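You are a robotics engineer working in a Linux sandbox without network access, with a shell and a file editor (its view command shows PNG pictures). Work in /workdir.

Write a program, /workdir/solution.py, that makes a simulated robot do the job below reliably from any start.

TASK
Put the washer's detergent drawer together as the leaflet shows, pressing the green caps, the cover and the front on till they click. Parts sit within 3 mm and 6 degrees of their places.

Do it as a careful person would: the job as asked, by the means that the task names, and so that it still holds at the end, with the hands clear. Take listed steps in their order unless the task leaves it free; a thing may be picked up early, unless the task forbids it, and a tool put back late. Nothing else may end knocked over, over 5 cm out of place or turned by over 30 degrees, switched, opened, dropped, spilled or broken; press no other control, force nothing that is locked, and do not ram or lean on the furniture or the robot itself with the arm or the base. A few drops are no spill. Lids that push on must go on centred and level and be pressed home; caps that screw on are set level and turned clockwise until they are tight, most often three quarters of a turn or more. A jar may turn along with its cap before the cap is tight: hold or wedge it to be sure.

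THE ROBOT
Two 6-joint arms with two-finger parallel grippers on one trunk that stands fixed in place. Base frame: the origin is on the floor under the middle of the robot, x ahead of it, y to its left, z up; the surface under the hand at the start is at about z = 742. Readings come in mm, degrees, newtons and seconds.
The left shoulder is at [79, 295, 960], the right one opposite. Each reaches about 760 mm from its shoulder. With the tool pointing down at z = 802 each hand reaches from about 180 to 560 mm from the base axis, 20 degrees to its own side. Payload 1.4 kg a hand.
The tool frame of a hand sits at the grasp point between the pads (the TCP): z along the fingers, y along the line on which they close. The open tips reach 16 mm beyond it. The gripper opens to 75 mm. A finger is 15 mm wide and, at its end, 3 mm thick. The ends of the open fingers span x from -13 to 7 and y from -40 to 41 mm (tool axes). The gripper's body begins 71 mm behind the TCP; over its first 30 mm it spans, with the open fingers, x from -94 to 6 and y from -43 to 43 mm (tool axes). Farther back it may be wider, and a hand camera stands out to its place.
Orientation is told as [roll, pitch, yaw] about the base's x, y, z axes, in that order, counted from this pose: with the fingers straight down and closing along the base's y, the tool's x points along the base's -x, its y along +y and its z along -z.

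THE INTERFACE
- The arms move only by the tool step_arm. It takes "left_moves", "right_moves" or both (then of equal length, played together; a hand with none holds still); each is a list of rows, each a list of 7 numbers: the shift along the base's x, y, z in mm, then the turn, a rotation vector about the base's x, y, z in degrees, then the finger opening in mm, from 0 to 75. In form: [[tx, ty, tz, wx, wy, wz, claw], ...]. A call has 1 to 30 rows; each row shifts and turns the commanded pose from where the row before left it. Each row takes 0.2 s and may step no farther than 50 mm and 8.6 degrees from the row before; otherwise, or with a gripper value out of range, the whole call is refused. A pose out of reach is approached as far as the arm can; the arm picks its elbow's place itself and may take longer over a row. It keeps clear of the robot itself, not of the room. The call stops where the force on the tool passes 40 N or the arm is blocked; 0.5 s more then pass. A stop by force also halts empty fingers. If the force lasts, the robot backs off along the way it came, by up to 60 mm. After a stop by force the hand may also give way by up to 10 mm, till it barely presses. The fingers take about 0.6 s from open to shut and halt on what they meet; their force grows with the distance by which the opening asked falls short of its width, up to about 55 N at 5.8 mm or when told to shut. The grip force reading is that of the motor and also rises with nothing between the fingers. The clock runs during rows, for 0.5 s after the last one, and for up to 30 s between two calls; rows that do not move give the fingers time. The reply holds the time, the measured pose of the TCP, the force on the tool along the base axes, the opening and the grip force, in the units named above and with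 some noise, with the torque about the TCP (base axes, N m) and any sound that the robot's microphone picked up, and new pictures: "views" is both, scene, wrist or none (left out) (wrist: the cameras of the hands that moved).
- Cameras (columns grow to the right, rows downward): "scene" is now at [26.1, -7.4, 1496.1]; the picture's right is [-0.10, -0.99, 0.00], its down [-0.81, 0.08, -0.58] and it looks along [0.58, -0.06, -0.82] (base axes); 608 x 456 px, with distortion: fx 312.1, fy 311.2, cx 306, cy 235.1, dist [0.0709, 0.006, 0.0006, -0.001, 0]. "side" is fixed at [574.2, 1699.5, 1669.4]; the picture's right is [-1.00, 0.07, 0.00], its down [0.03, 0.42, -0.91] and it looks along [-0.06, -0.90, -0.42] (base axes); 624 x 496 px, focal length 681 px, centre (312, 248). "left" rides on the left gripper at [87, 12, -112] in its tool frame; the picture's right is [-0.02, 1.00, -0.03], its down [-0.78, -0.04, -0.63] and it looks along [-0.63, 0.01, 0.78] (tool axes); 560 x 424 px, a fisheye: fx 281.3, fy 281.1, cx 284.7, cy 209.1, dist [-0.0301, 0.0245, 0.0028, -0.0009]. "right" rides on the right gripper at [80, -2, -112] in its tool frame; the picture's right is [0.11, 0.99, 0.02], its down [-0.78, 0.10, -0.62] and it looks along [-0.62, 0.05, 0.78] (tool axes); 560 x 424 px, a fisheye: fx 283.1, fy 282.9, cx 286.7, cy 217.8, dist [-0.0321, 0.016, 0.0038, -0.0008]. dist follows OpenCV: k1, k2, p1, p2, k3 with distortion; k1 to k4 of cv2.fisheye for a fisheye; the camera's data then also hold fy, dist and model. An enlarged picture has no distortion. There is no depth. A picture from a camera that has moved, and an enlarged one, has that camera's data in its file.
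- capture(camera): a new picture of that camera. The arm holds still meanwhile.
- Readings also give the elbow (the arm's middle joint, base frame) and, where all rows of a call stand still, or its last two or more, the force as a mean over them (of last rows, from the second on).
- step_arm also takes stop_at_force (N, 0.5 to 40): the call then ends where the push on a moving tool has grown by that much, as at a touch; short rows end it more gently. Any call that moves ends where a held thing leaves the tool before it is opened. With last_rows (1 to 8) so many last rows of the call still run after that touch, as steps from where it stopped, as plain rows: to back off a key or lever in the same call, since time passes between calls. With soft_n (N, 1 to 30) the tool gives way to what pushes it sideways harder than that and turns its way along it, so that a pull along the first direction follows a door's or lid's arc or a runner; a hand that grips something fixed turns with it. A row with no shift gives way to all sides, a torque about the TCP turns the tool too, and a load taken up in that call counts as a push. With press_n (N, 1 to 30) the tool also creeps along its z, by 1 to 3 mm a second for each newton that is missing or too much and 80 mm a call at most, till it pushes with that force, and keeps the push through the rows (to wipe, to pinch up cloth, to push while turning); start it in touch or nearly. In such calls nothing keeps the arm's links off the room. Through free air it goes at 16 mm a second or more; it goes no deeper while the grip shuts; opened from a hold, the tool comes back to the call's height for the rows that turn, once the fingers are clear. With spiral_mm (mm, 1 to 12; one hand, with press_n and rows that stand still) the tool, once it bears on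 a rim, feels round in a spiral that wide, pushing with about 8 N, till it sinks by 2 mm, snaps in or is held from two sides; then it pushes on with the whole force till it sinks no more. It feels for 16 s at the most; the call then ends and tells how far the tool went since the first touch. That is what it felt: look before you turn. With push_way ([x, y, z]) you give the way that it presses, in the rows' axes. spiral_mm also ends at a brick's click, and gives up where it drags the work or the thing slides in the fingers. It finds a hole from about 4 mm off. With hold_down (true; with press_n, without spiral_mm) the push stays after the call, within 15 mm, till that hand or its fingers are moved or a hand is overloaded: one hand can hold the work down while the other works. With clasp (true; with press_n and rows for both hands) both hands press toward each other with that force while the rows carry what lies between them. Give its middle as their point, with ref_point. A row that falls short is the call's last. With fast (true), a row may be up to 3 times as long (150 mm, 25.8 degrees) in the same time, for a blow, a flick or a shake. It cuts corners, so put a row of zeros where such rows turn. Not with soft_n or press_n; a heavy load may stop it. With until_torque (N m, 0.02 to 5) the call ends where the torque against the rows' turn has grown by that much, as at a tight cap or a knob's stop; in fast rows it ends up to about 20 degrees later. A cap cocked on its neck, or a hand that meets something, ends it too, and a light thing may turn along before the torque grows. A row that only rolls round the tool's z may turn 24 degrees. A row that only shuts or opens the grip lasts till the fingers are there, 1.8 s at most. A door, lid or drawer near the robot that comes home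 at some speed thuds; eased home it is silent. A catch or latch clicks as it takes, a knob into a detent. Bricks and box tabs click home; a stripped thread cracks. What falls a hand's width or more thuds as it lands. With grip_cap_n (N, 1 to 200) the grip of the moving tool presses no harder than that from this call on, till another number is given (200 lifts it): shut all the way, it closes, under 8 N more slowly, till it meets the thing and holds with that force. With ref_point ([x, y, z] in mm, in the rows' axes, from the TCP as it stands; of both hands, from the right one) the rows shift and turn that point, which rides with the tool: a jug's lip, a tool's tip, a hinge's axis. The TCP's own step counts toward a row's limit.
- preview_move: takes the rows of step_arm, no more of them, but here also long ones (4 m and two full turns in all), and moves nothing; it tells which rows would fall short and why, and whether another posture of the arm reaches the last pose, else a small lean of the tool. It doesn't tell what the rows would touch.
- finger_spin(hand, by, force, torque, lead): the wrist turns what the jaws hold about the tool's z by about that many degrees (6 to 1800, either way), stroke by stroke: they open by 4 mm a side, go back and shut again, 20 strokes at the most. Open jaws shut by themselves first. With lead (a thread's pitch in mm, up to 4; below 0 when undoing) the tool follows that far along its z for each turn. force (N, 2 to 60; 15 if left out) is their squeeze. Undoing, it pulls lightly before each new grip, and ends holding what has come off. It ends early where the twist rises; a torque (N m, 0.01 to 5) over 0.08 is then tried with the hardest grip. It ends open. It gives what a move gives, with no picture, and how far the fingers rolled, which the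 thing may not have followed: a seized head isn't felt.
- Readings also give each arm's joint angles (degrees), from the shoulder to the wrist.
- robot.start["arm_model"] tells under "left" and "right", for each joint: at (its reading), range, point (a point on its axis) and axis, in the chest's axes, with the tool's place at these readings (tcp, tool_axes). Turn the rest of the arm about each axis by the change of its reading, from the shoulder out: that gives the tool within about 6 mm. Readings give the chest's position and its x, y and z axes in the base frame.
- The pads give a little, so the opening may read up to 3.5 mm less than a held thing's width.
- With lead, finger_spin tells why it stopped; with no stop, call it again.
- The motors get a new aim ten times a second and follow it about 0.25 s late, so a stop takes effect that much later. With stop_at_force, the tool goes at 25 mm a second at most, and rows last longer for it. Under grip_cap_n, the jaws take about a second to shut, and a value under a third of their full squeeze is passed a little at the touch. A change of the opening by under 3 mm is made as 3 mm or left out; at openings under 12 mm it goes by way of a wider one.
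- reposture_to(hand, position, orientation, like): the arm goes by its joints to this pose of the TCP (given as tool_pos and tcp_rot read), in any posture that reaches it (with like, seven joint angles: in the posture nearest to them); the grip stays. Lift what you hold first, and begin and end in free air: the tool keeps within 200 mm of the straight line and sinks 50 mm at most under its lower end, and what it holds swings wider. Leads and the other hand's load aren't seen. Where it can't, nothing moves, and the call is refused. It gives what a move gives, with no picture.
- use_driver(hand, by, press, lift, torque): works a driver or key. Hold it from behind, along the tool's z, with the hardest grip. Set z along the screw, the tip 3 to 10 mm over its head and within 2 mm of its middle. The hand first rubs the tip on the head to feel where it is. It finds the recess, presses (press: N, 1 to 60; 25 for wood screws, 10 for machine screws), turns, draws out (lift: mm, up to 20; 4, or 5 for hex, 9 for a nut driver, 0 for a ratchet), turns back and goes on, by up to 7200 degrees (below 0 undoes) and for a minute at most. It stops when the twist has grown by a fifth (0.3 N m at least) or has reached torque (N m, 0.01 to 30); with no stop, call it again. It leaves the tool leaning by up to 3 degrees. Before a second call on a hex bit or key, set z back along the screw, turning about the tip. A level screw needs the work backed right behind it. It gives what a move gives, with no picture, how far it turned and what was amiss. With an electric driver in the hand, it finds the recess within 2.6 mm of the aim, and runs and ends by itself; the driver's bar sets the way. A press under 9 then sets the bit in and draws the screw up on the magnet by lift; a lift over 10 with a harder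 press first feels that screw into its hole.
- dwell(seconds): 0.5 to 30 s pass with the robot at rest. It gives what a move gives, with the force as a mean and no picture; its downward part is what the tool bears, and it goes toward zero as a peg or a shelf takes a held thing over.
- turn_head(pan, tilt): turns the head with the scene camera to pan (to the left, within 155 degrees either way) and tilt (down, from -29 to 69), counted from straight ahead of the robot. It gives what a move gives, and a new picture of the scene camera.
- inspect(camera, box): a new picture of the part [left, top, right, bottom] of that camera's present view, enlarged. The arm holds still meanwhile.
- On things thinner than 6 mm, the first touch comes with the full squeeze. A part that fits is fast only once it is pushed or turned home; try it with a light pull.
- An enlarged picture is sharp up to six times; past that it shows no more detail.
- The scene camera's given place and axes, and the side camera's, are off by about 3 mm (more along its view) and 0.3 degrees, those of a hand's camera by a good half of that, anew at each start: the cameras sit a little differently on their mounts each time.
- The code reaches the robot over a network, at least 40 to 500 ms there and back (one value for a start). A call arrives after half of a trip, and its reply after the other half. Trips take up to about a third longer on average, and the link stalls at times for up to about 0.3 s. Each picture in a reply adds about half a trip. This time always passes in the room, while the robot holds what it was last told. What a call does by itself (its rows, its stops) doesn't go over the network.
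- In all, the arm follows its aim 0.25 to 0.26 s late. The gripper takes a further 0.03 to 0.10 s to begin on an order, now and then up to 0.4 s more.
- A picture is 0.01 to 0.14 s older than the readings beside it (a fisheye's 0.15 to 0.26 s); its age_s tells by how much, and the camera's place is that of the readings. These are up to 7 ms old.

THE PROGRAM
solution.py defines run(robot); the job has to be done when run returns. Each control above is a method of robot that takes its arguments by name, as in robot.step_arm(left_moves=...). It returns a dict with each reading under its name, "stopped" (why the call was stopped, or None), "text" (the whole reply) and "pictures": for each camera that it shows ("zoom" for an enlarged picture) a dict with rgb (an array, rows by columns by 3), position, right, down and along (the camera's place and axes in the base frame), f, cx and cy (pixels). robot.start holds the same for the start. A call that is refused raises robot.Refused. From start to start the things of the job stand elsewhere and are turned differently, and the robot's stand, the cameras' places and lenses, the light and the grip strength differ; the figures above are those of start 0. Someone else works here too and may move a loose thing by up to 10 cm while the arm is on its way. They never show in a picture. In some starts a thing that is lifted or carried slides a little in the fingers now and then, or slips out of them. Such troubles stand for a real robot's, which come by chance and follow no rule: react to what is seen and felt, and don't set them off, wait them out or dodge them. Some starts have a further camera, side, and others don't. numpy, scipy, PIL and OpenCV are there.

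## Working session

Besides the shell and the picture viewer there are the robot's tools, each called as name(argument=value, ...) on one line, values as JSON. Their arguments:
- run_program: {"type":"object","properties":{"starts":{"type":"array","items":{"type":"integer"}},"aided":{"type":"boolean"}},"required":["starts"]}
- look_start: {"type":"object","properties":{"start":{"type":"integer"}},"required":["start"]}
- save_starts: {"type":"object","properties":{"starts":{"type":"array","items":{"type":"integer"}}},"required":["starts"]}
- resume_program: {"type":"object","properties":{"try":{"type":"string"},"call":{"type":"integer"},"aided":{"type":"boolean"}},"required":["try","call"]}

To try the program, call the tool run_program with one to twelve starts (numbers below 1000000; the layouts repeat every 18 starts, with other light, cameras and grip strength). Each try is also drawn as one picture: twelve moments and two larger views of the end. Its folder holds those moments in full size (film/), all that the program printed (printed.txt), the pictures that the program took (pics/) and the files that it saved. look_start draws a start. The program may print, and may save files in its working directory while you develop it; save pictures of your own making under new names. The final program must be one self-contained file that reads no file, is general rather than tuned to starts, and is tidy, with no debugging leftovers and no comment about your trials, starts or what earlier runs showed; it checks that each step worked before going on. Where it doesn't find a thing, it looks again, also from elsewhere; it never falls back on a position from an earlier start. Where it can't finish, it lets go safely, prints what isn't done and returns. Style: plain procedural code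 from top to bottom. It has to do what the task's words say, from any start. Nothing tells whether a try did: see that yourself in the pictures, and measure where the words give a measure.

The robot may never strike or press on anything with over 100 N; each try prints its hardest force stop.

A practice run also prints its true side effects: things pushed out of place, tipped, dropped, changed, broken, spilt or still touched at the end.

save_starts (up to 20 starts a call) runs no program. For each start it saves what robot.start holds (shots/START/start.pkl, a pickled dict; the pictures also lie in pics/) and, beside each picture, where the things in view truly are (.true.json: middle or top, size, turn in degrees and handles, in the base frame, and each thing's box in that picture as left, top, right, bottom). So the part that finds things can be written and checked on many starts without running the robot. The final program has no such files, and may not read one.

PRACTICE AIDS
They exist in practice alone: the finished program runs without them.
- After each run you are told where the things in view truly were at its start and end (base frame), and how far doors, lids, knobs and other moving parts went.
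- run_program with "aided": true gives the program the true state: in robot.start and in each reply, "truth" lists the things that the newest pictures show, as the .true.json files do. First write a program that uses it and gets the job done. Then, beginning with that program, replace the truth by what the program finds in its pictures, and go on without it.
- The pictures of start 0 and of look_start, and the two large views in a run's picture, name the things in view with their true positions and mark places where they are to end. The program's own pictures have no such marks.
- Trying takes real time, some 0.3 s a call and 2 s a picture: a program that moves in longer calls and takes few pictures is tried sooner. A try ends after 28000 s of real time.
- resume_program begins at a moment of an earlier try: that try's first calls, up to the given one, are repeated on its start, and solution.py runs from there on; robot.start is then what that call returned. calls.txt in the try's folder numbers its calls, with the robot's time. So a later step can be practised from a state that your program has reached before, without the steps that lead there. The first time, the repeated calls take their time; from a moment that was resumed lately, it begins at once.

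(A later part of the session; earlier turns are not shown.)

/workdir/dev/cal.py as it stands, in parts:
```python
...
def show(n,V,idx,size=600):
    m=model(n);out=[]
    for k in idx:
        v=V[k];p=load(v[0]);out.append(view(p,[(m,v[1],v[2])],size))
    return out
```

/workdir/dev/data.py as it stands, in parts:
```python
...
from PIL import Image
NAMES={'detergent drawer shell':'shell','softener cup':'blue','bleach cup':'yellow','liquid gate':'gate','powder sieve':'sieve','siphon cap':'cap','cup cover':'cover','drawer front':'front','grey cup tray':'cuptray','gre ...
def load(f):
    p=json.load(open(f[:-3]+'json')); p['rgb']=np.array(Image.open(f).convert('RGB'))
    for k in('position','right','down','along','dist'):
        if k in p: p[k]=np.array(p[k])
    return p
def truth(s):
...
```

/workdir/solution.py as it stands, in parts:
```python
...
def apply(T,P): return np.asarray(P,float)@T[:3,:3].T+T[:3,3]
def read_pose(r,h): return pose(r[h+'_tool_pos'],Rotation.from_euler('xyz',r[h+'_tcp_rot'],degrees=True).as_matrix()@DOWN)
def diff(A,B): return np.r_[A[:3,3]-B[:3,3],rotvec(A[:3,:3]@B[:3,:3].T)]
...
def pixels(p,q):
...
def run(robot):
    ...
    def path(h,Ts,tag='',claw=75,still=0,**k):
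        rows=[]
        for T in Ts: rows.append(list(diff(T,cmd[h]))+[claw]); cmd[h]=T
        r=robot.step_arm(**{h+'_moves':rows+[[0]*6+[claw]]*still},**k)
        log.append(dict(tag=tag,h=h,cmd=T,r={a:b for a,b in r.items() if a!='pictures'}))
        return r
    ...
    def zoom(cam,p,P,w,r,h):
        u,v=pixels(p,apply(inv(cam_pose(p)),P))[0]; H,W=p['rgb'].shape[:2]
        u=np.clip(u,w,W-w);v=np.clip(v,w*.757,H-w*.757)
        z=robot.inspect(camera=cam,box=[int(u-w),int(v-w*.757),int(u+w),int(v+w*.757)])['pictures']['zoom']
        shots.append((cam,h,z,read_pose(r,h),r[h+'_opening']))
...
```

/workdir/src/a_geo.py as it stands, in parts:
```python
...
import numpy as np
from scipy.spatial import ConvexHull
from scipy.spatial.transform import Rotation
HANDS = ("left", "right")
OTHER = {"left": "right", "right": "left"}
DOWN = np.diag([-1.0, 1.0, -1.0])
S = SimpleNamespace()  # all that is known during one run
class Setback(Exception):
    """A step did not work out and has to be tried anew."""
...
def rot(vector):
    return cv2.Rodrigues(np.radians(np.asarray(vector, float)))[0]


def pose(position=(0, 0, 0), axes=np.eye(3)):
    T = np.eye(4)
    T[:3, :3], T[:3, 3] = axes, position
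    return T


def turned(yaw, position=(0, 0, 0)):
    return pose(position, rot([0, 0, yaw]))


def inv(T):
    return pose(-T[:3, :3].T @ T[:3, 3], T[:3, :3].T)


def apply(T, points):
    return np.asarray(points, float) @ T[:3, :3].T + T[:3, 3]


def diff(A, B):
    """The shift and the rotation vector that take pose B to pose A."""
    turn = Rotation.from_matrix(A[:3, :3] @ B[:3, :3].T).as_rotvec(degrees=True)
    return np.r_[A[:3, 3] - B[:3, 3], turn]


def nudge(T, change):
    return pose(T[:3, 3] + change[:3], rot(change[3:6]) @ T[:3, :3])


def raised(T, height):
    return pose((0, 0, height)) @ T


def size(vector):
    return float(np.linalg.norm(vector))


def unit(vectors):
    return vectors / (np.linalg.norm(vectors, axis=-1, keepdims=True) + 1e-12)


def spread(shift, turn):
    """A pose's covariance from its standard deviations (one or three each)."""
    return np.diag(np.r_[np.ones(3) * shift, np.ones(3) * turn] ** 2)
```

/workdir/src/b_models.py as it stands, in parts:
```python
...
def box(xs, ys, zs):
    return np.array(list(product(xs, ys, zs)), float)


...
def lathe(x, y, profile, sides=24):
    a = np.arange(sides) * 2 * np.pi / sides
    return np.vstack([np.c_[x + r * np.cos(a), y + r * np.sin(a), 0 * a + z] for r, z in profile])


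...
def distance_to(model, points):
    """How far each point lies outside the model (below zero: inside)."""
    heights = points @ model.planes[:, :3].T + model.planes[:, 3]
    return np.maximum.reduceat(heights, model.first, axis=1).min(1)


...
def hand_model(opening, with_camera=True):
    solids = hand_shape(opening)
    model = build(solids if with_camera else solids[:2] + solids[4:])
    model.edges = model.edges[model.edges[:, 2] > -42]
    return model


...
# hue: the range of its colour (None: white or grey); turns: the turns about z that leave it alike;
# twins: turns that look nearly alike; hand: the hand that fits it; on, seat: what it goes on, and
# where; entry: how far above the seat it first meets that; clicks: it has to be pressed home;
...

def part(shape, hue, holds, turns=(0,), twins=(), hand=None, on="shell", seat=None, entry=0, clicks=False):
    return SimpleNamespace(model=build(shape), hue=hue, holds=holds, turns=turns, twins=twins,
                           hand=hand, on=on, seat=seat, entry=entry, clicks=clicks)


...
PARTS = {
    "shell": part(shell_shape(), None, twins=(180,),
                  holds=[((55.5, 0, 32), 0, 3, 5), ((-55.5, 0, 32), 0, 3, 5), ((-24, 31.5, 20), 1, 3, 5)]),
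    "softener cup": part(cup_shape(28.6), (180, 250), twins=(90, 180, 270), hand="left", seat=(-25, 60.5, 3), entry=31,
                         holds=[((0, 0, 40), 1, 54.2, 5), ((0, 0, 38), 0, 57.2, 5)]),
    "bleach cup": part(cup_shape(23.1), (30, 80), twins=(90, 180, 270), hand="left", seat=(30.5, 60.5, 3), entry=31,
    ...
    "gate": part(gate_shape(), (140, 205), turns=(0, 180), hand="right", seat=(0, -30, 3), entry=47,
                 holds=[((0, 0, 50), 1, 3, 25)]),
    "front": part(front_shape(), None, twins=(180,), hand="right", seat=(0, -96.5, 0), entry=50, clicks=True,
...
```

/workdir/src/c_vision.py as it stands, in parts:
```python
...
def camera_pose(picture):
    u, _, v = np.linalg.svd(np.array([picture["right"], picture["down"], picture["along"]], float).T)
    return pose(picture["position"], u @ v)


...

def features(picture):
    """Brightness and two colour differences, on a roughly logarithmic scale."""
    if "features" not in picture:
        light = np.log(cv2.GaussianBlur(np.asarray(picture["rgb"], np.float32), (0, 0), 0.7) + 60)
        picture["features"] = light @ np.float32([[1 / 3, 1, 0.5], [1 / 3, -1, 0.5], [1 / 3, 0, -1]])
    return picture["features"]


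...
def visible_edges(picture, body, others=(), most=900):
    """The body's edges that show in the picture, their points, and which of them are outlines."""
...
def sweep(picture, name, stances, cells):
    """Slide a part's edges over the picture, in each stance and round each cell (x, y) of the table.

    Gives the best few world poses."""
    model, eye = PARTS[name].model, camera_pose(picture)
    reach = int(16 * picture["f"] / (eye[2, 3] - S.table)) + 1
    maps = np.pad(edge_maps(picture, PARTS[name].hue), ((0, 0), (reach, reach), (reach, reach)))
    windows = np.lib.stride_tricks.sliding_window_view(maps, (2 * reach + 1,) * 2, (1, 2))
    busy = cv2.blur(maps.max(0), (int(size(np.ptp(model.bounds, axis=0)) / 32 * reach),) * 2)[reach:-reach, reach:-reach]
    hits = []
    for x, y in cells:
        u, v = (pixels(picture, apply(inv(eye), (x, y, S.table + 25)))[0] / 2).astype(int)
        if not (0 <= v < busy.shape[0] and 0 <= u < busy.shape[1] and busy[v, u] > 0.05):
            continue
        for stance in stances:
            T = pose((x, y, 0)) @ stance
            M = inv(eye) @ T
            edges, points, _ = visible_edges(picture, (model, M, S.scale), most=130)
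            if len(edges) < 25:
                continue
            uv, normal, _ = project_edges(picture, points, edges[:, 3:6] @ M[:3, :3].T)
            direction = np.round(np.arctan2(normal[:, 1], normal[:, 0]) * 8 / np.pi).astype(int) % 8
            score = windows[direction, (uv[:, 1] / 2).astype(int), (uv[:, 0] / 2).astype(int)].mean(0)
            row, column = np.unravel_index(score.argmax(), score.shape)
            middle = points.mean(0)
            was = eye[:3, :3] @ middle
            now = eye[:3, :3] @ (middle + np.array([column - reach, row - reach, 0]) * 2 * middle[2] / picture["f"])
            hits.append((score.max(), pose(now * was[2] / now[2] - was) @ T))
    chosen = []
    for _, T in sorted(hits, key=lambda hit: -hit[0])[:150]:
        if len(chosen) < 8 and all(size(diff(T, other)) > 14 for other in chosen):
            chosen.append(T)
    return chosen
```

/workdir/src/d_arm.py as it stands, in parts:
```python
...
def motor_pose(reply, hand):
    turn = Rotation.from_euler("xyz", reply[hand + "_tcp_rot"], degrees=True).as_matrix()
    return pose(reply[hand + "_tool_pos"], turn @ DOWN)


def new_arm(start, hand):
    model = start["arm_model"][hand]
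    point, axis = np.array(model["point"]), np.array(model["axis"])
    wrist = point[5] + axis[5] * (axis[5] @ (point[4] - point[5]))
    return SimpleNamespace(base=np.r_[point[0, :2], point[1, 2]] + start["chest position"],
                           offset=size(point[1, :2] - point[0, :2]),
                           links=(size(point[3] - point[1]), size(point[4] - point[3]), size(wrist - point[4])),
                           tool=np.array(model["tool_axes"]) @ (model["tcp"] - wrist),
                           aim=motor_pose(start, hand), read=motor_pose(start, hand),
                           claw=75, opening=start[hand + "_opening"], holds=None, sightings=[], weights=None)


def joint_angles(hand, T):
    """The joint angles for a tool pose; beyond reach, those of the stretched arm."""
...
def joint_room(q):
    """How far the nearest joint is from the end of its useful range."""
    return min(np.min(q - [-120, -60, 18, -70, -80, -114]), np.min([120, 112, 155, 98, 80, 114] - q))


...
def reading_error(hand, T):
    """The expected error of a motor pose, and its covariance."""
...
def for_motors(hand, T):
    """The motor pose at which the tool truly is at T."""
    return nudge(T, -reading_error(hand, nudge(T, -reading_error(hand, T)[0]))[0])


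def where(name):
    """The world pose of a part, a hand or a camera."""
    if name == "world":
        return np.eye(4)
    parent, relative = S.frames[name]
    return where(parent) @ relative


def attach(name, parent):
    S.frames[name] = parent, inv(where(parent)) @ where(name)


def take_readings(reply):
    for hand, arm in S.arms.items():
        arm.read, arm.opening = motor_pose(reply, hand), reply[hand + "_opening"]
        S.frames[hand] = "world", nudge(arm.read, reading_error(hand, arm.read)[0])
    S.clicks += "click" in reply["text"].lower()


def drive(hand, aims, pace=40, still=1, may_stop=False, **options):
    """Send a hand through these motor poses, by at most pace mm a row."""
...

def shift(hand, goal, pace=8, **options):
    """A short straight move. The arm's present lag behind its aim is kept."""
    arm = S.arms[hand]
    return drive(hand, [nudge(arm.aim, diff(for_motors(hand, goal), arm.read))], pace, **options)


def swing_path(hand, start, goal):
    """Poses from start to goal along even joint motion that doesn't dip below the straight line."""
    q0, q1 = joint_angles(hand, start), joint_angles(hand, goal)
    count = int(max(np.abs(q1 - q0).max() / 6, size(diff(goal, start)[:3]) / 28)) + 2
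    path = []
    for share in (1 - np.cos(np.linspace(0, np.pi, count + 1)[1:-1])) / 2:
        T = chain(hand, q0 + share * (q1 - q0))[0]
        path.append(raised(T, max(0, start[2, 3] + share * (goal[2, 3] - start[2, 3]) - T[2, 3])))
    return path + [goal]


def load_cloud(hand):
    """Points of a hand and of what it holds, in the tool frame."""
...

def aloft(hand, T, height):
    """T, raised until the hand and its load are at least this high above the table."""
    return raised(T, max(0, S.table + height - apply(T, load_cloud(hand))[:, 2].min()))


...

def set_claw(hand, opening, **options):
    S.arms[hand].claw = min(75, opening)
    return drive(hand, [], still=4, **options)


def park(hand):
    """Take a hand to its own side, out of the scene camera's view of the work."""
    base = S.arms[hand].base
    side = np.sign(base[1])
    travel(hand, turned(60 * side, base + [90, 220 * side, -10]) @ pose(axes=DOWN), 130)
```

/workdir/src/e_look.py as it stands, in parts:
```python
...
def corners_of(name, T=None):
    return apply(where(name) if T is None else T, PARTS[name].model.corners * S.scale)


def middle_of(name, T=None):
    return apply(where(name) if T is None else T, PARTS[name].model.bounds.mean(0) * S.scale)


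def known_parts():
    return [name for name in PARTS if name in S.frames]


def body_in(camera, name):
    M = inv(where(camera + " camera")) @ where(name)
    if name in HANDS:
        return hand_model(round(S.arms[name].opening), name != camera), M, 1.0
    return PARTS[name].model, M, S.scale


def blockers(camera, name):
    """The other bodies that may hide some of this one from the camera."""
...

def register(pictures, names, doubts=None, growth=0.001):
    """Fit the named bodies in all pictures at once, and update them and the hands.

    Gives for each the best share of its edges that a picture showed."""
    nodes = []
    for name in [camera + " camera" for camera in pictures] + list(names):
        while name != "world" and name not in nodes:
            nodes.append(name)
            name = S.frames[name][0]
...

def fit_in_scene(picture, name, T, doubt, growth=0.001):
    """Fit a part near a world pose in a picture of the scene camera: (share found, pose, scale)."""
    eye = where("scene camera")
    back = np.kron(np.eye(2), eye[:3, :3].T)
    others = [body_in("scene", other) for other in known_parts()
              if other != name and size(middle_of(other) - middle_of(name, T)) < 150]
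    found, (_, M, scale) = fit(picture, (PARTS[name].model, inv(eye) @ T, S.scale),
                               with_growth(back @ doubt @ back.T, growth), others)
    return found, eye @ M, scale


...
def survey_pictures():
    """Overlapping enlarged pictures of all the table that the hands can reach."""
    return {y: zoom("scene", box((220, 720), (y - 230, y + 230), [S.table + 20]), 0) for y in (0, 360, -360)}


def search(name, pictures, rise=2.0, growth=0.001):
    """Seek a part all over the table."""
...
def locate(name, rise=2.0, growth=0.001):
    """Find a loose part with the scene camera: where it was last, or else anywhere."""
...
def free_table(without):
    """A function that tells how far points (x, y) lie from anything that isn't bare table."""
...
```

```bash
cd /workdir && cat > src/f_plan.py <<'E'
# ---------------------------------------------------------------- planning

def clearance(points, without=None):
    """How far these world points stay from the table and from the parts that stand on it."""
    room = points[:, 2].min() - S.table
    for name in known_parts():
        model = PARTS[name].model
        if name != without and S.frames[name][0] not in HANDS:
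            local = apply(inv(where(name)), points) / S.scale
            local = local[np.all((local > model.bounds[0] - 15) & (local < model.bounds[1] + 15), 1)]
            room = min(room, distance_to(model, local).min() if len(local) else 15)
    return room


def grips(name):
    """The ways to grip a part, each with the pose of the pads' middle in the part's frame."""
    for (middle, axis, width, slant), flip, lean in product(PARTS[name].holds, (0, 180), range(-56, 57, 7)):
        axes = rot([0, 0, flip + 90 * (axis == 0)]) @ DOWN @ rot([0, lean, 0])
        yield SimpleNamespace(pads=pose(np.multiply(middle, S.scale), axes), width=width * S.scale,
                              slant=slant, lean=abs(lean))


def station(hand, name, grip, T, picking):
    """The best way to have a gripped part at T: its cost, the part's turn, the tool's pose in the
    part's frame, and how far the fingers can open there. None if there is no way."""
    ways = []
    for turn, slant in product(PARTS[name].turns, range(-grip.slant, grip.slant + 1, 2) if picking else [0]):
        tool = turned(turn) @ grip.pads @ pose(axes=rot([slant, 0, 0])) @ pose((0, 0, -10))
        q = joint_angles(hand, T @ tool)
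        room = joint_room(q)
        if room > 0 and (T @ tool)[2, 2] < -0.45:
            ways.append((abs(slant) + 0.3 * grip.lean + 0.02 * abs(q[5]) + max(0, 15 - room) ** 2 / 6, turn, tool))
    best = None
    for cost, turn, tool in sorted(ways, key=lambda way: way[0]):
        for gap, penalty in ((20, 0), (14, 3), (8, 8), (5, 16)) if picking else ((10, 0), (7, 2), (4, 6)):
            if best and cost + penalty >= best.cost:
                break
            opening = min(75, round(grip.width + gap))
            cloud = apply(T @ tool, hand_model(opening).cloud)
            room = min(clearance(np.vstack([cloud + (0, 0, z) for z in (0, 12, 30)]), name),
                       distance_to(PARTS[name].model, apply(inv(T), cloud) / S.scale).min() * 4)
            total = cost + penalty + max(0, 6 - room) ** 2
            if room > 0.5 and not (best and total >= best.cost):
                best = SimpleNamespace(cost=total, turn=turn, tool=tool, opening=opening)
    return best


def plan_carry(name, start, end):
    """The best hand and grip to take a part from one pose to another, or None."""
    best = None
    for grip, hand in product(sorted(grips(name), key=lambda grip: grip.lean), HANDS):
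        if best and best.cost < 1.2 * grip.lean:
            break
        pick = station(hand, name, grip, start, True)
        put = pick and station(hand, name, grip, end, False)
        if put:
            across = max(0, -np.sign(S.arms[hand].base[1]) * start[1, 3]) / 10
            cost = pick.cost + put.cost + 0.6 * grip.lean + across
            if not best or cost < best.cost:
                best = SimpleNamespace(cost=cost, hand=hand, grip=grip, pick=pick, put=put, end=end)
    return best


def seat_of(name, shell=None):
    """The world pose that a part is to have, on the shell as it stands or as given."""
    spec = PARTS[name]
    if shell is None:
        under = where(spec.on)
    else:
        under = shell if spec.on == "shell" else seat_of(spec.on, shell)
    return under @ pose(np.multiply(spec.seat, S.scale))


def plan_bench():
    """Where to set the shell so that both arms can work on it, and how to take it there."""
    room_at = free_table("shell")
    outline = PARTS["shell"].model.cloud * S.scale
    plans = []
    for yaw in (45, 225, 30, 210, 60, 240):
        spots = []
        for x, y in product(range(300, 431, 10), range(-90, 91, 15)):
            T = turned(yaw, (x, y, S.table))
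            room = room_at(np.vstack([apply(T, outline), corners_of("front", seat_of("front", T))]))
            spots.append((np.hypot(x - 345, y) / 5 + max(0, 30 - room) ** 2 / 6 + abs(yaw % 180 - 45) / 2, T))
        cost, T = min(spots, key=lambda spot: spot[0])
        if plans and cost > min(plan.cost for plan in plans):
            continue
        plan = plan_carry("shell", where("shell"), T)
        if plan:
            later = [plan_carry(name, where(name), seat_of(name, T)) for name in ("cover", "front")]
            plan.cost = cost + plan.cost / 3 + sum(each.cost if each else 150 for each in later)
            plans.append(plan)
    if not plans:
        raise Setback("the shell is out of reach")
    return min(plans, key=lambda plan: plan.cost)


def plan_restage(name):
    """A place on the bare table from which the part can be taken to its seat, and the way there."""
    room_at = free_table(name)
    plans = []
    for side in (1, -1):
        spots = box(range(260, 461, 20), range(120 * side, 321 * side, 20 * side), [S.table])
        spot = min(spots, key=lambda p: size(p[:2] - (340, 230 * side)) + 5 * max(0, 90 - room_at(p)))
        for yaw in range(0, 360 // len(PARTS[name].turns), 30):
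            T = turned(yaw, spot)
            plan = room_at(corners_of(name, T)) > 8 and plan_carry(name, where(name), T)
            onward = plan and plan_carry(name, T, seat_of(name))
            if onward:
                plan.cost = plan.cost / 3 + onward.cost + size(spot - where(name)[:3, 3]) / 30
                plans.append(plan)
    return min(plans, key=lambda plan: plan.cost, default=None)


def plan_watch(hand, name, T, tool):
    """A pose from which this hand's camera sees a part at T while the other hand is at tool."""
    target, mount = middle_of(name, T), S.frames[hand + " camera"][1]
    other = OTHER[hand]
    other_sight = unit(target - (tool @ S.frames[other + " camera"][1])[:3, 3])
    busy = np.vstack([arm_cloud(other, raised(tool, height)) for height in (0, 50, 100)])
    cloud = hand_model(75).cloud[::4]
    options = []
    for yaw, lean, aside, distance in product(range(0, 360, 15), (15, 28, 40, 52), (-0.5, 0, 0.5), (250, 300, 360)):
        axes = rot([0, 0, yaw]) @ rot([0, -lean, 0]) @ DOWN
        sight = axes @ unit(np.array([-0.3, aside, 1]))
        post = pose(target - distance * sight - axes @ mount[:3, 3], axes)
        if joint_room(joint_angles(hand, post)) > 6 and apply(post, cloud)[:, 2].min() > S.table + 85:
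            across = size(np.cross(sight, other_sight))
            options.append((across - distance / 600 - abs(sight[2] + 0.58), post))
    best = -np.inf, None
    for merit, post in sorted(options, key=lambda option: -option[0]):
        if merit + 1.5 < best[0]:
            break
        points = arm_cloud(hand, post)
        if gap_between(points, busy) < 45 or np.any((points[:, 0] < 120) & (np.abs(points[:, 1]) < 200)):
            continue
        back = inv(post @ mount)
        body = PARTS[name].model, back @ T, S.scale
        others = [(hand_model(75, False), back @ post, 1.0), (hand_model(round(S.arms[other].opening)), back @ tool, 1.0)]
        shown, whole = (len(visible_edges(S.lenses[hand], body, hiding, 200)[0]) for hiding in (others, ()))
        best = max(best, (merit + 1.5 * shown / max(whole, 1), post), key=lambda option: option[0])
    return best[1]


E
python3 - <<'E'
import re
p='/workdir/src/d_arm.py'; s=open(p).read()
old=s[s.index("def shift(hand"):s.index("def swing_path")]
new='''def shift(hand, goal, pace=8, **options):
    """A short straight move that allows for the arm's lag behind its aim, and learns that lag."""
    arm = S.arms[hand]
    reply = drive(hand, [nudge(for_motors(hand, goal), arm.lag)], pace, **options)
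    if not reply["stopped"]:
        arm.lag = arm.lag + 0.65 * (np.clip(diff(arm.aim, arm.read), -12, 12) - arm.lag)
    return reply


def ease(hand, goal, heights=(9, 5, 2, 0)):
    """Come down on the goal in small steps, so that the aim is mended on the way."""
    for height in heights:
        shift(hand, raised(goal, height))


'''
s=s.replace(old,new)
s=s.replace("claw=75, opening=start[hand + \"_opening\"], holds=None, sightings=[], weights=None)",
 "claw=75, opening=start[hand + \"_opening\"], holds=None,\n                           lag=np.zeros(6), sightings=[], weights=None)")
old=s[s.index("def aloft("):s.index("def set_claw")]
new='''def arm_cloud(hand, T):
    """World points of a hand at T, of its load and of its forearm."""
    arm, q = S.arms[hand], joint_angles(hand, T)
    elbow = turned(q[0], arm.base) @ pose((arm.offset, 0, 0), rot([0, q[1], 0])) @ pose((0, 0, arm.links[0]), rot([0, q[2], 0]))
    forearm = lathe(0, 0, [(55, z) for z in np.linspace(0, arm.links[1] + 40, 8)], 8)
    return np.vstack([apply(T, load_cloud(hand)[::2]), apply(elbow, forearm)])


def gap_between(points, others):
    return cKDTree(others).query(points)[0].min()


def aloft(hand, T, height):
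    """T, raised until the hand and its load are at least this high above the table."""
    return raised(T, max(0, S.table + height - apply(T, load_cloud(hand))[:, 2].min()))


def travel(hand, goal, height=90, give_way=True):
    """Rise to this height above the table, swing over, and come down on the goal."""
    arm, other = S.arms[hand], OTHER[hand]
    if size(diff(goal, where(hand))) < 7:
        return
    up, over, down = (for_motors(hand, T) for T in (aloft(hand, where(hand), height), aloft(hand, goal, height), goal))
    way = swing_path(hand, up, over)
    swept = np.vstack([arm_cloud(hand, T) for T in way[::2] + [over, down]])
    if give_way and gap_between(swept, arm_cloud(other, S.arms[other].read)) < 30:
        park(other, False)
    for aims, pace in (([up], 14), (way, 45), ([down], 14)):
        if size(diff(aims[-1], arm.aim)) > 1:
            drive(hand, aims, pace)
    arm.lag = diff(arm.aim, arm.read) * 0.5
    if size(arm.lag) > 12:
        arm.aim, arm.lag = arm.read, np.zeros(6)
        raise Setback(f"the {hand} hand did not arrive")


'''
s=s.replace(old,new)
old=s[s.index("def park("):]
new='''def park(hand, give_way=True):
    """Take a hand to its own side, out of the scene camera's view of the work."""
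    base = S.arms[hand].base
    side = np.sign(base[1])
    rest = turned(60 * side, base + [90, 220 * side, -10]) @ pose(axes=DOWN)
    travel(hand, nudge(rest, reading_error(hand, rest)[0]), 130, give_way)


'''
s=s.replace(old,new)
open(p,'w').write(s)
p='/workdir/src/a_geo.py'; s=open(p).read()
s=s.replace("import ConvexHull","import ConvexHull, cKDTree"); open(p,'w').write(s)
p='/workdir/src/b_models.py'; s=open(p).read()
s=re.sub(r'hand="(left|right)", ','',s).replace("hand=None, ","").replace("hand=hand, ","").replace("hand: the hand that fits it; ","")
s=s.replace(", 5)]",", 0)]").replace(", 5), (",", 0), (").replace("1, 3, 25)","1, 3, 26)")
open(p,'w').write(s)
E
sed -n '/^# -* parts/,$p' src/b_models.py; grep -n ", 0)\]" src/b_models.py | head -20
```

```text
# ---------------------------------------------------------------- parts
# hue: the range of its colour (None: white or grey); turns: the turns about z that leave it alike;
# twins: turns that look nearly alike; on, seat: what it goes on, and
# where; entry: how far above the seat it first meets that; clicks: it has to be pressed home;
# holds: for each way to grip it the middle of the pads, the axis on which they close, its width
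# there, and how far the fingers may lean sideways.

def part(shape, hue, holds, turns=(0,), twins=(), on="shell", seat=None, entry=0, clicks=False):
    return SimpleNamespace(model=build(shape), hue=hue, holds=holds, turns=turns, twins=twins,
                           on=on, seat=seat, entry=entry, clicks=clicks)


ROUND = tuple(range(0, 360, 15))
PARTS = {
    "shell": part(shell_shape(), None, twins=(180,),
                  holds=[((55.5, 0, 32), 0, 3, 0), ((-55.5, 0, 32), 0, 3, 0), ((-24, 31.5, 20), 1, 3, 0)]),
    "softener cup": part(cup_shape(28.6), (180, 250), twins=(90, 180, 270), seat=(-25, 60.5, 3), entry=31,
                         holds=[((0, 0, 40), 1, 54.2, 0), ((0, 0, 38), 0, 57.2, 0)]),
    "bleach cup": part(cup_shape(23.1), (30, 80), twins=(90, 180, 270), seat=(30.5, 60.5, 3), entry=31,
                       holds=[((0, 0, 40), 1, 54.2, 0), ((0, 0, 38), 0, 46.2, 0)]),
    "first cap": part(cap_shape(), (85, 160), turns=ROUND, on="softener cup", seat=(0, 10, 6), entry=34,
                      clicks=True, holds=[((0, 0, 46), 1, 15, 0)]),
    "second cap": part(cap_shape(), (85, 160), turns=ROUND, on="bleach cup", seat=(0, 10, 6), entry=34,
                       clicks=True, holds=[((0, 0, 46), 1, 15, 0)]),
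    "cover": part(cover_shape(), None, twins=(180,), seat=(0, 60.5, 41.4), entry=16, clicks=True,
                  holds=[((3, 0, 19.5), 0, 4.6, 0)]),
    "sieve": part(sieve_shape(), (-30, 22), turns=ROUND, seat=(0, -60, 3), entry=21,
                  holds=[((0, 0, 49), 1, 15, 0)]),
    "gate": part(gate_shape(), (140, 205), turns=(0, 180), seat=(0, -30, 3), entry=47,
                 holds=[((0, 0, 50), 1, 3, 26)]),
    "front": part(front_shape(), None, twins=(180,), seat=(0, -96.5, 0), entry=50, clicks=True,
                  holds=[((0, 1.1, 61.5), 1, 8, 30)]),
}
STEPS = list(PARTS)[1:]


46:    section = [(-1.1, 0), (-0.2, 1.3), (0, 45.6), (-0.4, 46), (-1.5, 46), (-1.9, 45.6), (-2.1, 0)]
56:    return tube(23.1, 23.1, 23.1, [(0, 0), (0, 11.8), (-2.8, 11.8), (-2.8, 0)], 10) + [
118:    model.edges = edges[np.all([distance_to(model, points + s * p) > 0 for p in probes for s in (1, -1)], 0)]
148:                  holds=[((55.5, 0, 32), 0, 3, 0), ((-55.5, 0, 32), 0, 3, 0), ((-24, 31.5, 20), 1, 3, 0)]),
150:                         holds=[((0, 0, 40), 1, 54.2, 0), ((0, 0, 38), 0, 57.2, 0)]),
152:                       holds=[((0, 0, 40), 1, 54.2, 0), ((0, 0, 38), 0, 46.2, 0)]),
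154:                      clicks=True, holds=[((0, 0, 46), 1, 15, 0)]),
156:                       clicks=True, holds=[((0, 0, 46), 1, 15, 0)]),
158:                  holds=[((3, 0, 19.5), 0, 4.6, 0)]),
160:                  holds=[((0, 0, 49), 1, 15, 0)]),
```

```bash
cd /workdir && cat > src/g_job.py <<'E'
# ---------------------------------------------------------------- the steps

def look(hands, names, doubts=None, growth=0.001, margin=10):
    """Measure these parts or fingers with the cameras of these hands; all of them must show."""
    pictures = {}
    for hand in hands:
        points = [apply(where(name), box((-55, 7), (-55, 55), (-40, 16))) if name in HANDS else corners_of(name)
                  for name in names]
        pictures[hand] = zoom(hand, np.vstack(points), margin)
    shares = register(pictures, names, doubts, growth)
    for name in names:
        if shares[name] < SEEN:
            raise Setback(f"the {name} is not where it was expected")


def watch(hand, name, T, tool):
    """Bring the other hand to watch this one at work, if it can. Gives the hands that see the work."""
    post = plan_watch(OTHER[hand], name, T, tool)
    if post is None:
        return [hand]
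    set_claw(OTHER[hand], 75)
    travel(OTHER[hand], post)
    return [OTHER[hand], hand]


def calibrate():
    """Find how the cameras sit on the hands, the parts' size and the table's height."""
    locate("shell", 8, 1.5)
    for hand in HANDS:
        look([hand], [hand], {hand + " camera": spread(2, 0.2)})
    hand = HANDS[int(where("shell")[1, 3] < 0)]
    outward = unit(middle_of("shell")[:2] - S.arms[hand].base[:2])
    over = turned(np.degrees(np.arctan2(outward[1], outward[0])), middle_of("shell") + (*(-70 * outward), 90))
    over = over @ pose(axes=rot([0, -18, 0]) @ DOWN)
    travel(hand, over)
    look([hand], ["shell"], margin=40)
    hands = watch(hand, "shell", raised(where("shell"), 45), over)
    look(hands[:1], ["shell"], margin=50)
    look(hands, ["shell", hand], {hand: spread(6, 1) for hand in HANDS}, 2)
    locate("shell", 10)
    S.table = where("shell")[2, 3]
    for arm in S.arms.values():
        arm.sightings = []


def survey():
    """Find all the loose parts."""
    for hand in HANDS:
        park(hand)
    pictures = survey_pictures()
    missing = [name for name in STEPS if name not in S.frames and not search(name, pictures)]
    if missing:
        raise Setback("not found: " + ", ".join(missing))


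def pick(name, plan):
    """Grip a part and lift it a little."""
    hand, arm = plan.hand, S.arms[plan.hand]
    set_claw(hand, 75, grip_cap_n=200)
    travel(hand, aloft(hand, where(name) @ plan.pick.tool, 90))
    look([hand], [name], margin=35)
    arm.claw = max(plan.pick.opening, 40)
    shift(hand, raised(where(name) @ plan.pick.tool, 34))
    look([hand], [name])
    arm.claw = plan.pick.opening
    ease(hand, where(name) @ plan.pick.tool, (30, 24, 12, 4, 0))
    set_claw(hand, 0, grip_cap_n=40)
    if not -4.5 < arm.opening - plan.grip.width < 3 or arm.opening < 0.5:
        raise Setback(f"the fingers missed the {name}")
    arm.holds = name
    S.frames[name] = hand, pose((0, 0, 10)) @ inv(plan.grip.pads)
    shift(hand, raised(where(hand), 25), 5)
    look([hand], [name], {name: spread((3, 1, 3), (3, 5, 2))})


def release(hand, opening):
    arm = S.arms[hand]
    name, arm.holds = arm.holds, None
    attach(name, "world")
    set_claw(hand, opening, grip_cap_n=200)
    arm.lag = arm.lag * [1, 1, 0, 1, 1, 1]
    shift(hand, raised(where(hand), 35), 6)


def lower(hand, goal, force=7):
    """Go down toward the goal until the load meets something. Gives the height still missing."""
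    for _ in range(3):
        if shift(hand, raised(goal, -7), 3, may_stop=True, stop_at_force=force)["stopped"]:
            break
        if where(hand)[2, 3] - goal[2, 3] < 2:
            break
    return where(hand)[2, 3] - goal[2, 3]


def set_down(name, plan, height=90):
    """Stand the held part on the table."""
    hand = plan.hand
    goal = plan.end @ turned(plan.put.turn) @ inv(S.frames[name][1])
    travel(hand, raised(goal, 20), height)
    lower(hand, raised(goal, -5))
    release(hand, plan.grip.width + 16)
    locate(name, 4)


def move_shell():
    plan = plan_bench()
    pick("shell", plan)
    set_down("shell", plan, 30)


def insert(name, plan):
    """Bring the held part over its place, line it up by sight, and push it home."""
    hand, spec = plan.hand, PARTS[name]
    names = list(dict.fromkeys(["shell", spec.on, name]))

    def seat():
        return seat_of(name) @ turned(plan.put.turn)

    def goal():
        return seat() @ inv(S.frames[name][1])

    entry = spec.entry * S.scale
    travel(hand, aloft(hand, goal(), 80))
    hands = watch(hand, name, raised(seat(), entry), goal())
    look(hands, names, margin=20)
    ease(hand, raised(goal(), entry + 6))
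    for _ in range(5):
        look(hands, names)
        miss = diff(where(name), seat())
        if size(miss[:2]) < 0.8 and size(miss[3:]) < 1:
            break
        ease(hand, raised(goal(), entry + 4))
    ease(hand, raised(goal(), entry), (1, -2))
    left = lower(hand, goal())
    if spec.clicks:
        drive(hand, [], still=12, may_stop=True, press_n=28, push_way=[0, 0, -1])
    look(hands, names)
    release(hand, plan.put.opening)
    look(hands, names)
    attach(name, spec.on)


def fit_part(name):
    plan = plan_carry(name, where(name), seat_of(name))
    if not plan:
        locate(name)
        plan = plan_restage(name)
        pick(name, plan)
        set_down(name, plan)
        plan = plan_carry(name, where(name), seat_of(name))
    pick(name, plan)
    insert(name, plan)


def begin(robot):
    start = robot.start
    vars(S).update(robot=robot, rng=np.random.default_rng(0), frames={}, scale=0.975, table=742.0, clicks=0,
                   arms={hand: new_arm(start, hand) for hand in HANDS}, lenses=dict(start["pictures"]))
    for hand in HANDS:
        S.frames[hand + " camera"] = hand, inv(S.arms[hand].read) @ camera_pose(S.lenses[hand])
    reply = robot.turn_head(pan=0, tilt=55)
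    S.lenses["scene"] = reply["pictures"]["scene"]
    S.frames["scene camera"] = "world", camera_pose(S.lenses["scene"])
    take_readings(reply)


def run(robot):
    begin(robot)
    calibrate()
    survey()
    move_shell()
    for name in STEPS:
        fit_part(name)
    for hand in HANDS:
        park(hand)
E
cat > dev/tail.py <<'E'


# ================= DEV TAIL =================
import os as _os, time as _time, pickle as _pickle, json as _json, traceback as _tb, functools as _ft
np.set_printoptions(precision=1, suppress=True, linewidth=220, floatmode='fixed')
_D = SimpleNamespace(n=0, log=None, rec=[], depth=0, t=0, k=0, truth={}, dir='.', t0=_time.time())
_TN = {'detergent drawer shell': 'shell', 'liquid gate': 'gate', 'powder sieve': 'sieve', 'cup cover': 'cover', 'drawer front': 'front'}
def _log(*a):
    print(f"[{_D.n:3d} {_D.t:5.0f}s]" + ' ' * _D.depth, *a, file=_D.log, flush=True)
def _p6(T): return np.r_[T[:3, 3], Rotation.from_matrix(T[:3, :3]).as_euler('xyz', degrees=True)]
class _Proxy:
    def __init__(s, r): s.r = r; s.start = r.start; s.Refused = r.Refused; s.f = open(_D.dir + '/replies.pkl', 'wb'); s.dump('start', {}, r.start)
    def dump(s, name, k, rep):
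        r = dict(rep); r['pictures'] = {c: {**{a: b for a, b in p.items() if a != 'features'}, 'rgb': cv2.imencode('.png', np.asarray(p['rgb']))[1]} for c, p in rep.get('pictures', {}).items()}
        _pickle.dump((name, k, r), s.f); s.f.flush()
    def __getattr__(s, name):
        def call(**k):
            rep = getattr(s.r, name)(**k); _D.n += 1; _D.t = rep.get('t', _D.t); s.dump(name, k, rep)
            if rep.get('truth'): _D.truth = rep['truth']
            if name == 'step_arm':
                h = 'left' if 'left_moves' in k else 'right'
                extra = [l for l in rep['text'].splitlines() if not l.startswith(('t:', 'left_', 'right_', 'chest', 'head', 'left joints', 'right joints'))]
                opt = {a: b for a, b in k.items() if 'moves' not in a}
                rows = np.array(k[h + '_moves'])
                _log('  .', h[0], len(rows), rows[:, :3].sum(0), 'at', np.array(rep[h + '_tool_pos']), 'lag', diff(S.arms[h].aim, motor_pose(rep, h)), 'F', np.array(rep[h + '_wrist_force']), 'o', rep[h + '_opening'], rep[h + '_finger_force'], opt or '', ('!! ' + ' | '.join(extra)) if extra else '')
            return rep
        return call
def _draw(pic, bodies):
    im = np.asarray(pic['rgb']).copy(); im = cv2.resize(im, None, fx=1.5, fy=1.5, interpolation=cv2.INTER_CUBIC)
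    for (b, o), col in zip(bodies, [(255, 0, 255), (255, 255, 0), (0, 255, 255), (255, 0, 0), (0, 255, 0)] * 3):
        e, p, _ = visible_edges(pic, b, o)
        if len(p):
            for u, v in pixels(pic, p) * 1.5 - 0.5: cv2.circle(im, (int(u * 16), int(v * 16)), 14, col, -1, cv2.LINE_AA, 4)
    return im
def _save(tag, ims):
    _D.k += 1; h = max(i.shape[0] for i in ims)
    f = f'{_D.dir}/o{_D.n:03d}_{tag.replace(" ", "")}.jpg'
    cv2.imwrite(f, np.hstack([np.pad(i, ((0, h - i.shape[0]), (0, 0), (0, 0))) for i in ims])[..., ::-1], [1, 88]); return _os.path.basename(f)
def _wrap(name, after=None, before=None):
    if name not in globals(): return
    f = globals()[name]
    @_ft.wraps(f)
    def g(*a, **k):
        t = _time.process_time()
        if before: before(*a, **k)
        if not after: _log('>', name, *[x for x in a if isinstance(x, (str, int, float))])
        _D.depth += 1
        try: r = f(*a, **k)
        except Setback as e:
            if not getattr(e, 'told', 0): _log('SETBACK', name, e); e.told = 1
            raise
        finally: _D.depth -= 1
        if after: after(r, f'({_time.process_time() - t:.1f}s)', *a, **k)
        return r
    globals()[name] = g
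def _before_reg(pictures, names, *a, **k): _D.was = {n: where(n) for n in S.frames}; _D.rel = {n: S.frames[n][1] for n in S.frames}
def _after_reg(r, dt, pictures, names, *a, **k):
    f = _save(names[-1], [_draw(p, [(body_in(c, n), blockers(c, n)) for n in names]) for c, p in pictures.items()])
    _log('REG', list(pictures), {n: round(float(v), 2) for n, v in r.items()}, f'scale {S.scale:.4f}', f, dt)
    for n in dict.fromkeys([*pictures, *names]):
        if n in HANDS: _log('     ', n, 'moved', diff(where(n), _D.was[n]), 'err', diff(where(n), S.arms[n].read), *(['mount', diff(S.frames[n + ' camera'][1], _D.rel[n + ' camera'])] if n in names else []))
        elif n in PARTS:
            s = ['     ', n, _p6(where(n)), 'moved', diff(S.frames[n][1], _D.rel[n])]
            if n != 'shell' and PARTS[n].on in S.frames and size(diff(where(n), seat_of(n))[:2]) < 30: s += ['VS SEAT', _p6(inv(seat_of(n)) @ where(n))]
            _log(*s)
def _after_fis(r, dt, picture, name, *a, **k): _D.fits.append((r, picture))
def _before_conf(*a, **k): _D.pre = [round(float(f[0][0]), 2) for f in _D.fits]; _D.fits = []
def _after_conf(r, dt, name, *a, **k):
    (found, T, sc), pic = max(_D.fits, key=lambda f: f[0][0])
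    f = _save(name, [_draw(pic, [((PARTS[name].model, inv(where('scene camera')) @ T, sc), ())])])
    _log('CONFIRM', name, r, sorted(_D.pre)[::-1][:5], [round(float(f[0][0]), 2) for f in _D.fits], _p6(T), f'{sc:.3f}', f, dt); _D.fits = []
_D.fits = []
def _show(plan):
    return plan and f"{plan.hand} cost {plan.cost:.0f} lean {plan.grip.lean} w {plan.grip.width:.0f} pick {plan.pick.cost:.0f}/{plan.pick.opening} put {plan.put.cost:.0f}/{plan.put.opening} end {_p6(plan.end)}"
def _checkpoint(*a, **k):
    st = {k: v for k, v in vars(S).items() if k != 'robot'}
    _pickle.dump(st, open(f'{_D.dir}/state{_D.n}.pkl', 'wb'))
_wrap('register', _after_reg, _before_reg); _wrap('fit_in_scene', _after_fis); _wrap('confirm', _after_conf, _before_conf)
for _n in ('plan_bench', 'plan_restage'): _wrap(_n, lambda r, dt, *a, _n=_n, **k: _log(_n, _show(r), dt))
_wrap('plan_watch', lambda r, dt, h, *a, **k: _log('plan_watch', None if r is None else (r[:3, 3], joint_angles(h, r)), dt))
_wrap('lower', lambda r, dt, *a, **k: _log('lower ->', r))
_wrap('search', lambda r, dt, n, *a, **k: _log('search', n, r, dt))
_wrap('pick', None, lambda n, plan, *a, **k: _log('PLAN', _show(plan)))
for _n in ('calibrate', 'locate', 'set_down', 'insert', 'release', 'press', 'let_go', 'check_seat', 'push_home'): _wrap(_n)
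for _n in ('survey', 'move_shell', 'fit_part'): _wrap(_n, None, _checkpoint)
_run = run
def run(robot):
    _D.log = open(_D.dir + '/log.txt', 'w')
    robot = _Proxy(robot)
    try:
        if robot.start.get('t', 1) > 0.5:
            cfg = {}; exec(open('/workdir/dev/resume.py').read(), globals())
            resume(robot)
        else: _run(robot)
    except BaseException as e:
        _log(_tb.format_exc()); print(_tb.format_exc()[-700:])
    _log(f'END cpu {_time.process_time():.0f}s wall {_time.time() - _D.t0:.0f}s'); print(f'calls {_D.n} cpu {_time.process_time():.0f}s wall {_time.time() - _D.t0:.0f}s')
def _load(robot, folder, n):
    vars(S).update(_pickle.load(open(f'/workdir/runs/{folder}/state{n}.pkl', 'rb')), robot=robot); _D.n = n
E
cat > mk.sh <<'E'
#!/bin/bash
cd /workdir
if [ "$1" = final ]; then cat src/[a-z]_*.py > solution.py; else cat src/[a-z]_*.py dev/tail.py > solution.py; fi
python3 -c "import solution" && wc -l solution.py
E
chmod +x mk.sh; time ./mk.sh
cat > dev/t_scene.py <<'E'
import sys,time,pickle; sys.path[:0]=['/workdir','/workdir/dev']
import solution as X, data, numpy as np
from solution import *
N={'shell':('shell',3),'softener cup':('blue',4),'bleach cup':('yellow',4),'first cap':('cap',4),'second cap':('cap',4),'sieve':('sieve',4),'cover':('cover',5),'gate':('gate',5),'front':('front',5)}
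X._D.log=sys.stdout; X._D.dir='/tmp/o'
for st in map(int,sys.argv[1:]):
    d=f'/workdir/runs/004_start{st}/pics/'
    sc=data.load(d+'002_scene.png'); tr=data.truth(st)
    import json; tj=json.load(open(f'/workdir/runs/004_start{st}/truth.json'))
    vars(S).update(rng=np.random.default_rng(0),frames={'scene camera':('world',camera_pose(sc))},scale=np.load('/workdir/dev/scales.npy')[st%18],table=742.)
    for name,(k,i) in N.items():
        pic=data.load(d+f'00{i}_zoom.png'); X.zoom=lambda *a,**k:pic
        ok=X.search(name,{int(tr[k]['centre'][1]):pic},*((8,) if name=='shell' else ()))
        if name=='shell' and ok: S.table=where('shell')[2,3]
        print('   TRUE',tr[k]['centre'],tr[k]['yaw'])
E
mkdir -p /tmp/o; python3 dev/t_scene.py 18
```

```text
1330 solution.py
[  0     0s]  CONFIRM shell True [0.89, 0.45, 0.43, 0.42, 0.42] [0.89, 0.89, 0.41] [540.0 -37.4 743.2  -0.1  -0.4  30.6] 0.983 o000_shell.jpg (0.6s)
[  0     0s] search shell True (8.5s)
   TRUE [538.0, -44.0, 766.0] 30.0
[  0     0s]  CONFIRM softener cup True [0.88, 0.88, 0.88, 0.76, 0.64] [0.88, 0.88, 0.63, 0.76, 0.64] [ 568.9  179.9  747.6   -0.1   -0.2 -102.2] 0.983 o000_softenercup.jpg (0.6s)
[  0     0s] search softener cup True (2.2s)
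   TRUE [568.0, 172.0, 768.0] -103.0
[  0     0s]  CONFIRM bleach cup True [0.94, 0.94, 0.79, 0.58, 0.52] [0.95, 0.95, 0.58, 0.8, 0.52] [562.3 265.7 748.6  -0.2  -0.2  11.2] 0.983 o000_bleachcup.jpg (0.6s)
[  0     0s] search bleach cup True (2.2s)
   TRUE [562.0, 258.0, 768.0] 11.0
[  0     0s]  CONFIRM first cap True [0.83] [0.84, 0.83] [491.1 269.4 744.8   0.4   0.2   1.1] 0.983 o000_firstcap.jpg (0.2s)
[  0     0s] search first cap True (0.5s)
   TRUE [474.0, 238.0, 773.0] 101.0
[  0     0s] search second cap False (0.2s)
   TRUE [474.0, 238.0, 773.0] 101.0
[  0     0s]  CONFIRM sieve True [0.9] [0.9, 0.9] [496.4 158.3 748.2   0.1  -0.1   0.7] 0.983 o000_sieve.jpg (0.4s)
[  0     0s] search sieve True (0.7s)
   TRUE [496.0, 151.0, 775.0] 165.0
[  0     0s]  CONFIRM cover True [0.92, 0.68, 0.54, 0.53, 0.49] [0.92, 0.92, 0.68] [ 505.5 -344.3  749.1   -0.3    0.0  126.3] 0.983 o000_cover.jpg (0.4s)
[  0     0s] search cover True (3.7s)
   TRUE [503.0, -352.0, 759.0] 126.0
[  0     0s] search gate False (0.2s)
   TRUE [553.0, -319.0, 776.0] 126.0
[  0     0s]  CONFIRM front True [0.81, 0.51, 0.51, 0.49, 0.47] [0.82, 0.82, 0.48] [ 602.3 -290.4  744.0    0.2   -0.5  -54.0] 0.983 o000_front.jpg (0.5s)
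[  0     0s] search front True (4.6s)
   TRUE [597.0, -297.0, 778.0] -54.0
real	0m1.384s
user	0m1.529s
sys	0m0.199s
```

```bash
cd /workdir && python3 - <<'E'
p='/workdir/src/c_vision.py'; s=open(p).read()
s=s.replace('''    busy = cv2.blur(maps.max(0), (int(size(np.ptp(model.bounds, axis=0)) / 32 * reach),) * 2)[reach:-reach, reach:-reach]
''','''    span = int(max(size(np.ptp(model.bounds, axis=0)), 90) / 32 * reach)
    busy = span * cv2.blur(maps.max(0), (span, span))[reach:-reach, reach:-reach]
''').replace("busy[v, u] > 0.05","busy[v, u] > 1")
old=s[s.index("            row, column = np.unravel_index"):s.index("    chosen = []")]
new='''            peaks = score * (score == cv2.dilate(score, np.ones((5, 5))))
            middle = points.mean(0)
            for row, column in zip(*np.unravel_index(np.argsort(-peaks, None)[:2], score.shape)):
                was = eye[:3, :3] @ middle
                now = eye[:3, :3] @ (middle + np.array([column - reach, row - reach, 0]) * 2 * middle[2] / picture["f"])
                hits.append((peaks[row, column], pose(now * was[2] / now[2] - was) @ T))
'''
s=s.replace(old,new); open(p,'w').write(s)
E
./mk.sh; wc -l src/*; python3 dev/t_scene.py 18 19 | grep -v TRUE | grep -v "search.*True"
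```

```text
1332 solution.py
   77 src/a_geo.py
  168 src/b_models.py
  220 src/c_vision.py
  220 src/d_arm.py
  229 src/e_look.py
  144 src/f_plan.py
  175 src/g_job.py
 1233 total
[  0     0s]  CONFIRM shell True [0.89, 0.89, 0.45, 0.43, 0.42] [0.89, 0.89, 0.41] [540.0 -37.4 743.2  -0.1  -0.4  30.6] 0.983 o000_shell.jpg (0.8s)
[  0     0s]  CONFIRM softener cup True [0.88, 0.88, 0.88, 0.76, 0.64] [0.88, 0.88, 0.63, 0.76, 0.64] [ 568.9  179.9  747.6   -0.1   -0.2 -102.2] 0.983 o000_softenercup.jpg (0.6s)
[  0     0s]  CONFIRM bleach cup True [0.94, 0.94, 0.79, 0.79, 0.58] [0.95, 0.95, 0.58, 0.8, 0.52] [562.3 265.7 748.6  -0.2  -0.2  11.2] 0.983 o000_bleachcup.jpg (0.6s)
[  0     0s]  CONFIRM first cap True [0.88, 0.83, 0.52, 0.41, 0.38] [0.88, 0.88] [475.1 245.4 745.6  -0.1  -0.0  -0.3] 0.983 o000_firstcap.jpg (0.2s)
[  0     0s]  CONFIRM second cap True [0.9, 0.51, 0.4, 0.38, 0.37] [0.9, 0.9] [490.9 269.0 745.2   0.2   0.1   0.8] 0.983 o000_secondcap.jpg (0.2s)
[  0     0s]  CONFIRM sieve True [0.9, 0.36, 0.13] [0.9, 0.9] [496.4 158.3 748.1   0.1  -0.1   0.6] 0.983 o000_sieve.jpg (0.4s)
[  0     0s]  CONFIRM cover True [0.92, 0.68, 0.53, 0.53, 0.49] [0.92, 0.92, 0.68] [ 505.5 -344.3  749.0   -0.3    0.0  126.3] 0.983 o000_cover.jpg (0.4s)
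[  0     0s]  CONFIRM gate True [0.94, 0.93, 0.93, 0.38, 0.36] [0.94, 0.94] [ 557.4 -312.9  745.4   -0.2   -0.0  126.5] 0.983 o000_gate.jpg (0.3s)
[  0     0s]  CONFIRM front True [0.81, 0.54, 0.51, 0.49, 0.47] [0.82, 0.82, 0.48] [ 602.3 -290.4  744.0    0.2   -0.5  -54.0] 0.983 o000_front.jpg (0.7s)
[  0     0s]  CONFIRM shell True [0.86, 0.86, 0.59, 0.45, 0.41] [0.86, 0.86, 0.45] [540.0  -9.0 742.7   0.1  -0.0  74.4] 1.001 o000_shell.jpg (0.9s)
[  0     0s]  CONFIRM softener cup True [0.94, 0.94, 0.94, 0.74, 0.72] [0.94, 0.94, 0.68, 0.74, 0.71] [533.3 242.0 746.0   0.1   0.1  80.1] 1.001 o000_softenercup.jpg (0.8s)
[  0     0s]  CONFIRM bleach cup True [0.91, 0.91, 0.76, 0.55, 0.55] [0.91, 0.91, 0.55, 0.76, 0.55] [532.9 329.7 746.0   0.1   0.1  63.2] 1.001 o000_bleachcup.jpg (0.5s)
[  0     0s]  CONFIRM first cap True [0.92, 0.92, 0.58, 0.49, 0.36] [0.92, 0.92] [447.8 334.1 744.1  -0.1   0.1  -0.4] 1.001 o000_firstcap.jpg (0.1s)
[  0     0s]  CONFIRM second cap True [0.91, 0.69, 0.49, 0.36, 0.19] [0.91, 0.91] [483.5 293.4 744.8  -0.1   0.1   0.8] 1.001 o000_secondcap.jpg (0.2s)
[  0     0s]  CONFIRM sieve True [0.89, 0.37, 0.36, 0.27] [0.9, 0.89] [449.1 222.3 746.7  -0.0  -0.2   1.1] 1.001 o000_sieve.jpg (0.3s)
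[  0     0s]  CONFIRM cover True [0.88, 0.62, 0.55, 0.46, 0.38] [0.88, 0.88, 0.62] [ 544.5 -205.7  747.9   -0.1    0.2   96.2] 1.001 o000_cover.jpg (0.4s)
[  0     0s]  CONFIRM gate True [0.9, 0.9, 0.9, 0.51, 0.4] [0.9, 0.9] [ 604.6 -216.7  743.4   -0.1    0.0   87.0] 1.001 o000_gate.jpg (0.2s)
[  0     0s]  CONFIRM front True [0.79, 0.66, 0.52, 0.5, 0.46] [0.79, 0.79, 0.45] [ 649.2 -217.3  748.0   -0.3   -0.2  -93.1] 1.001 o000_front.jpg (0.4s)
```

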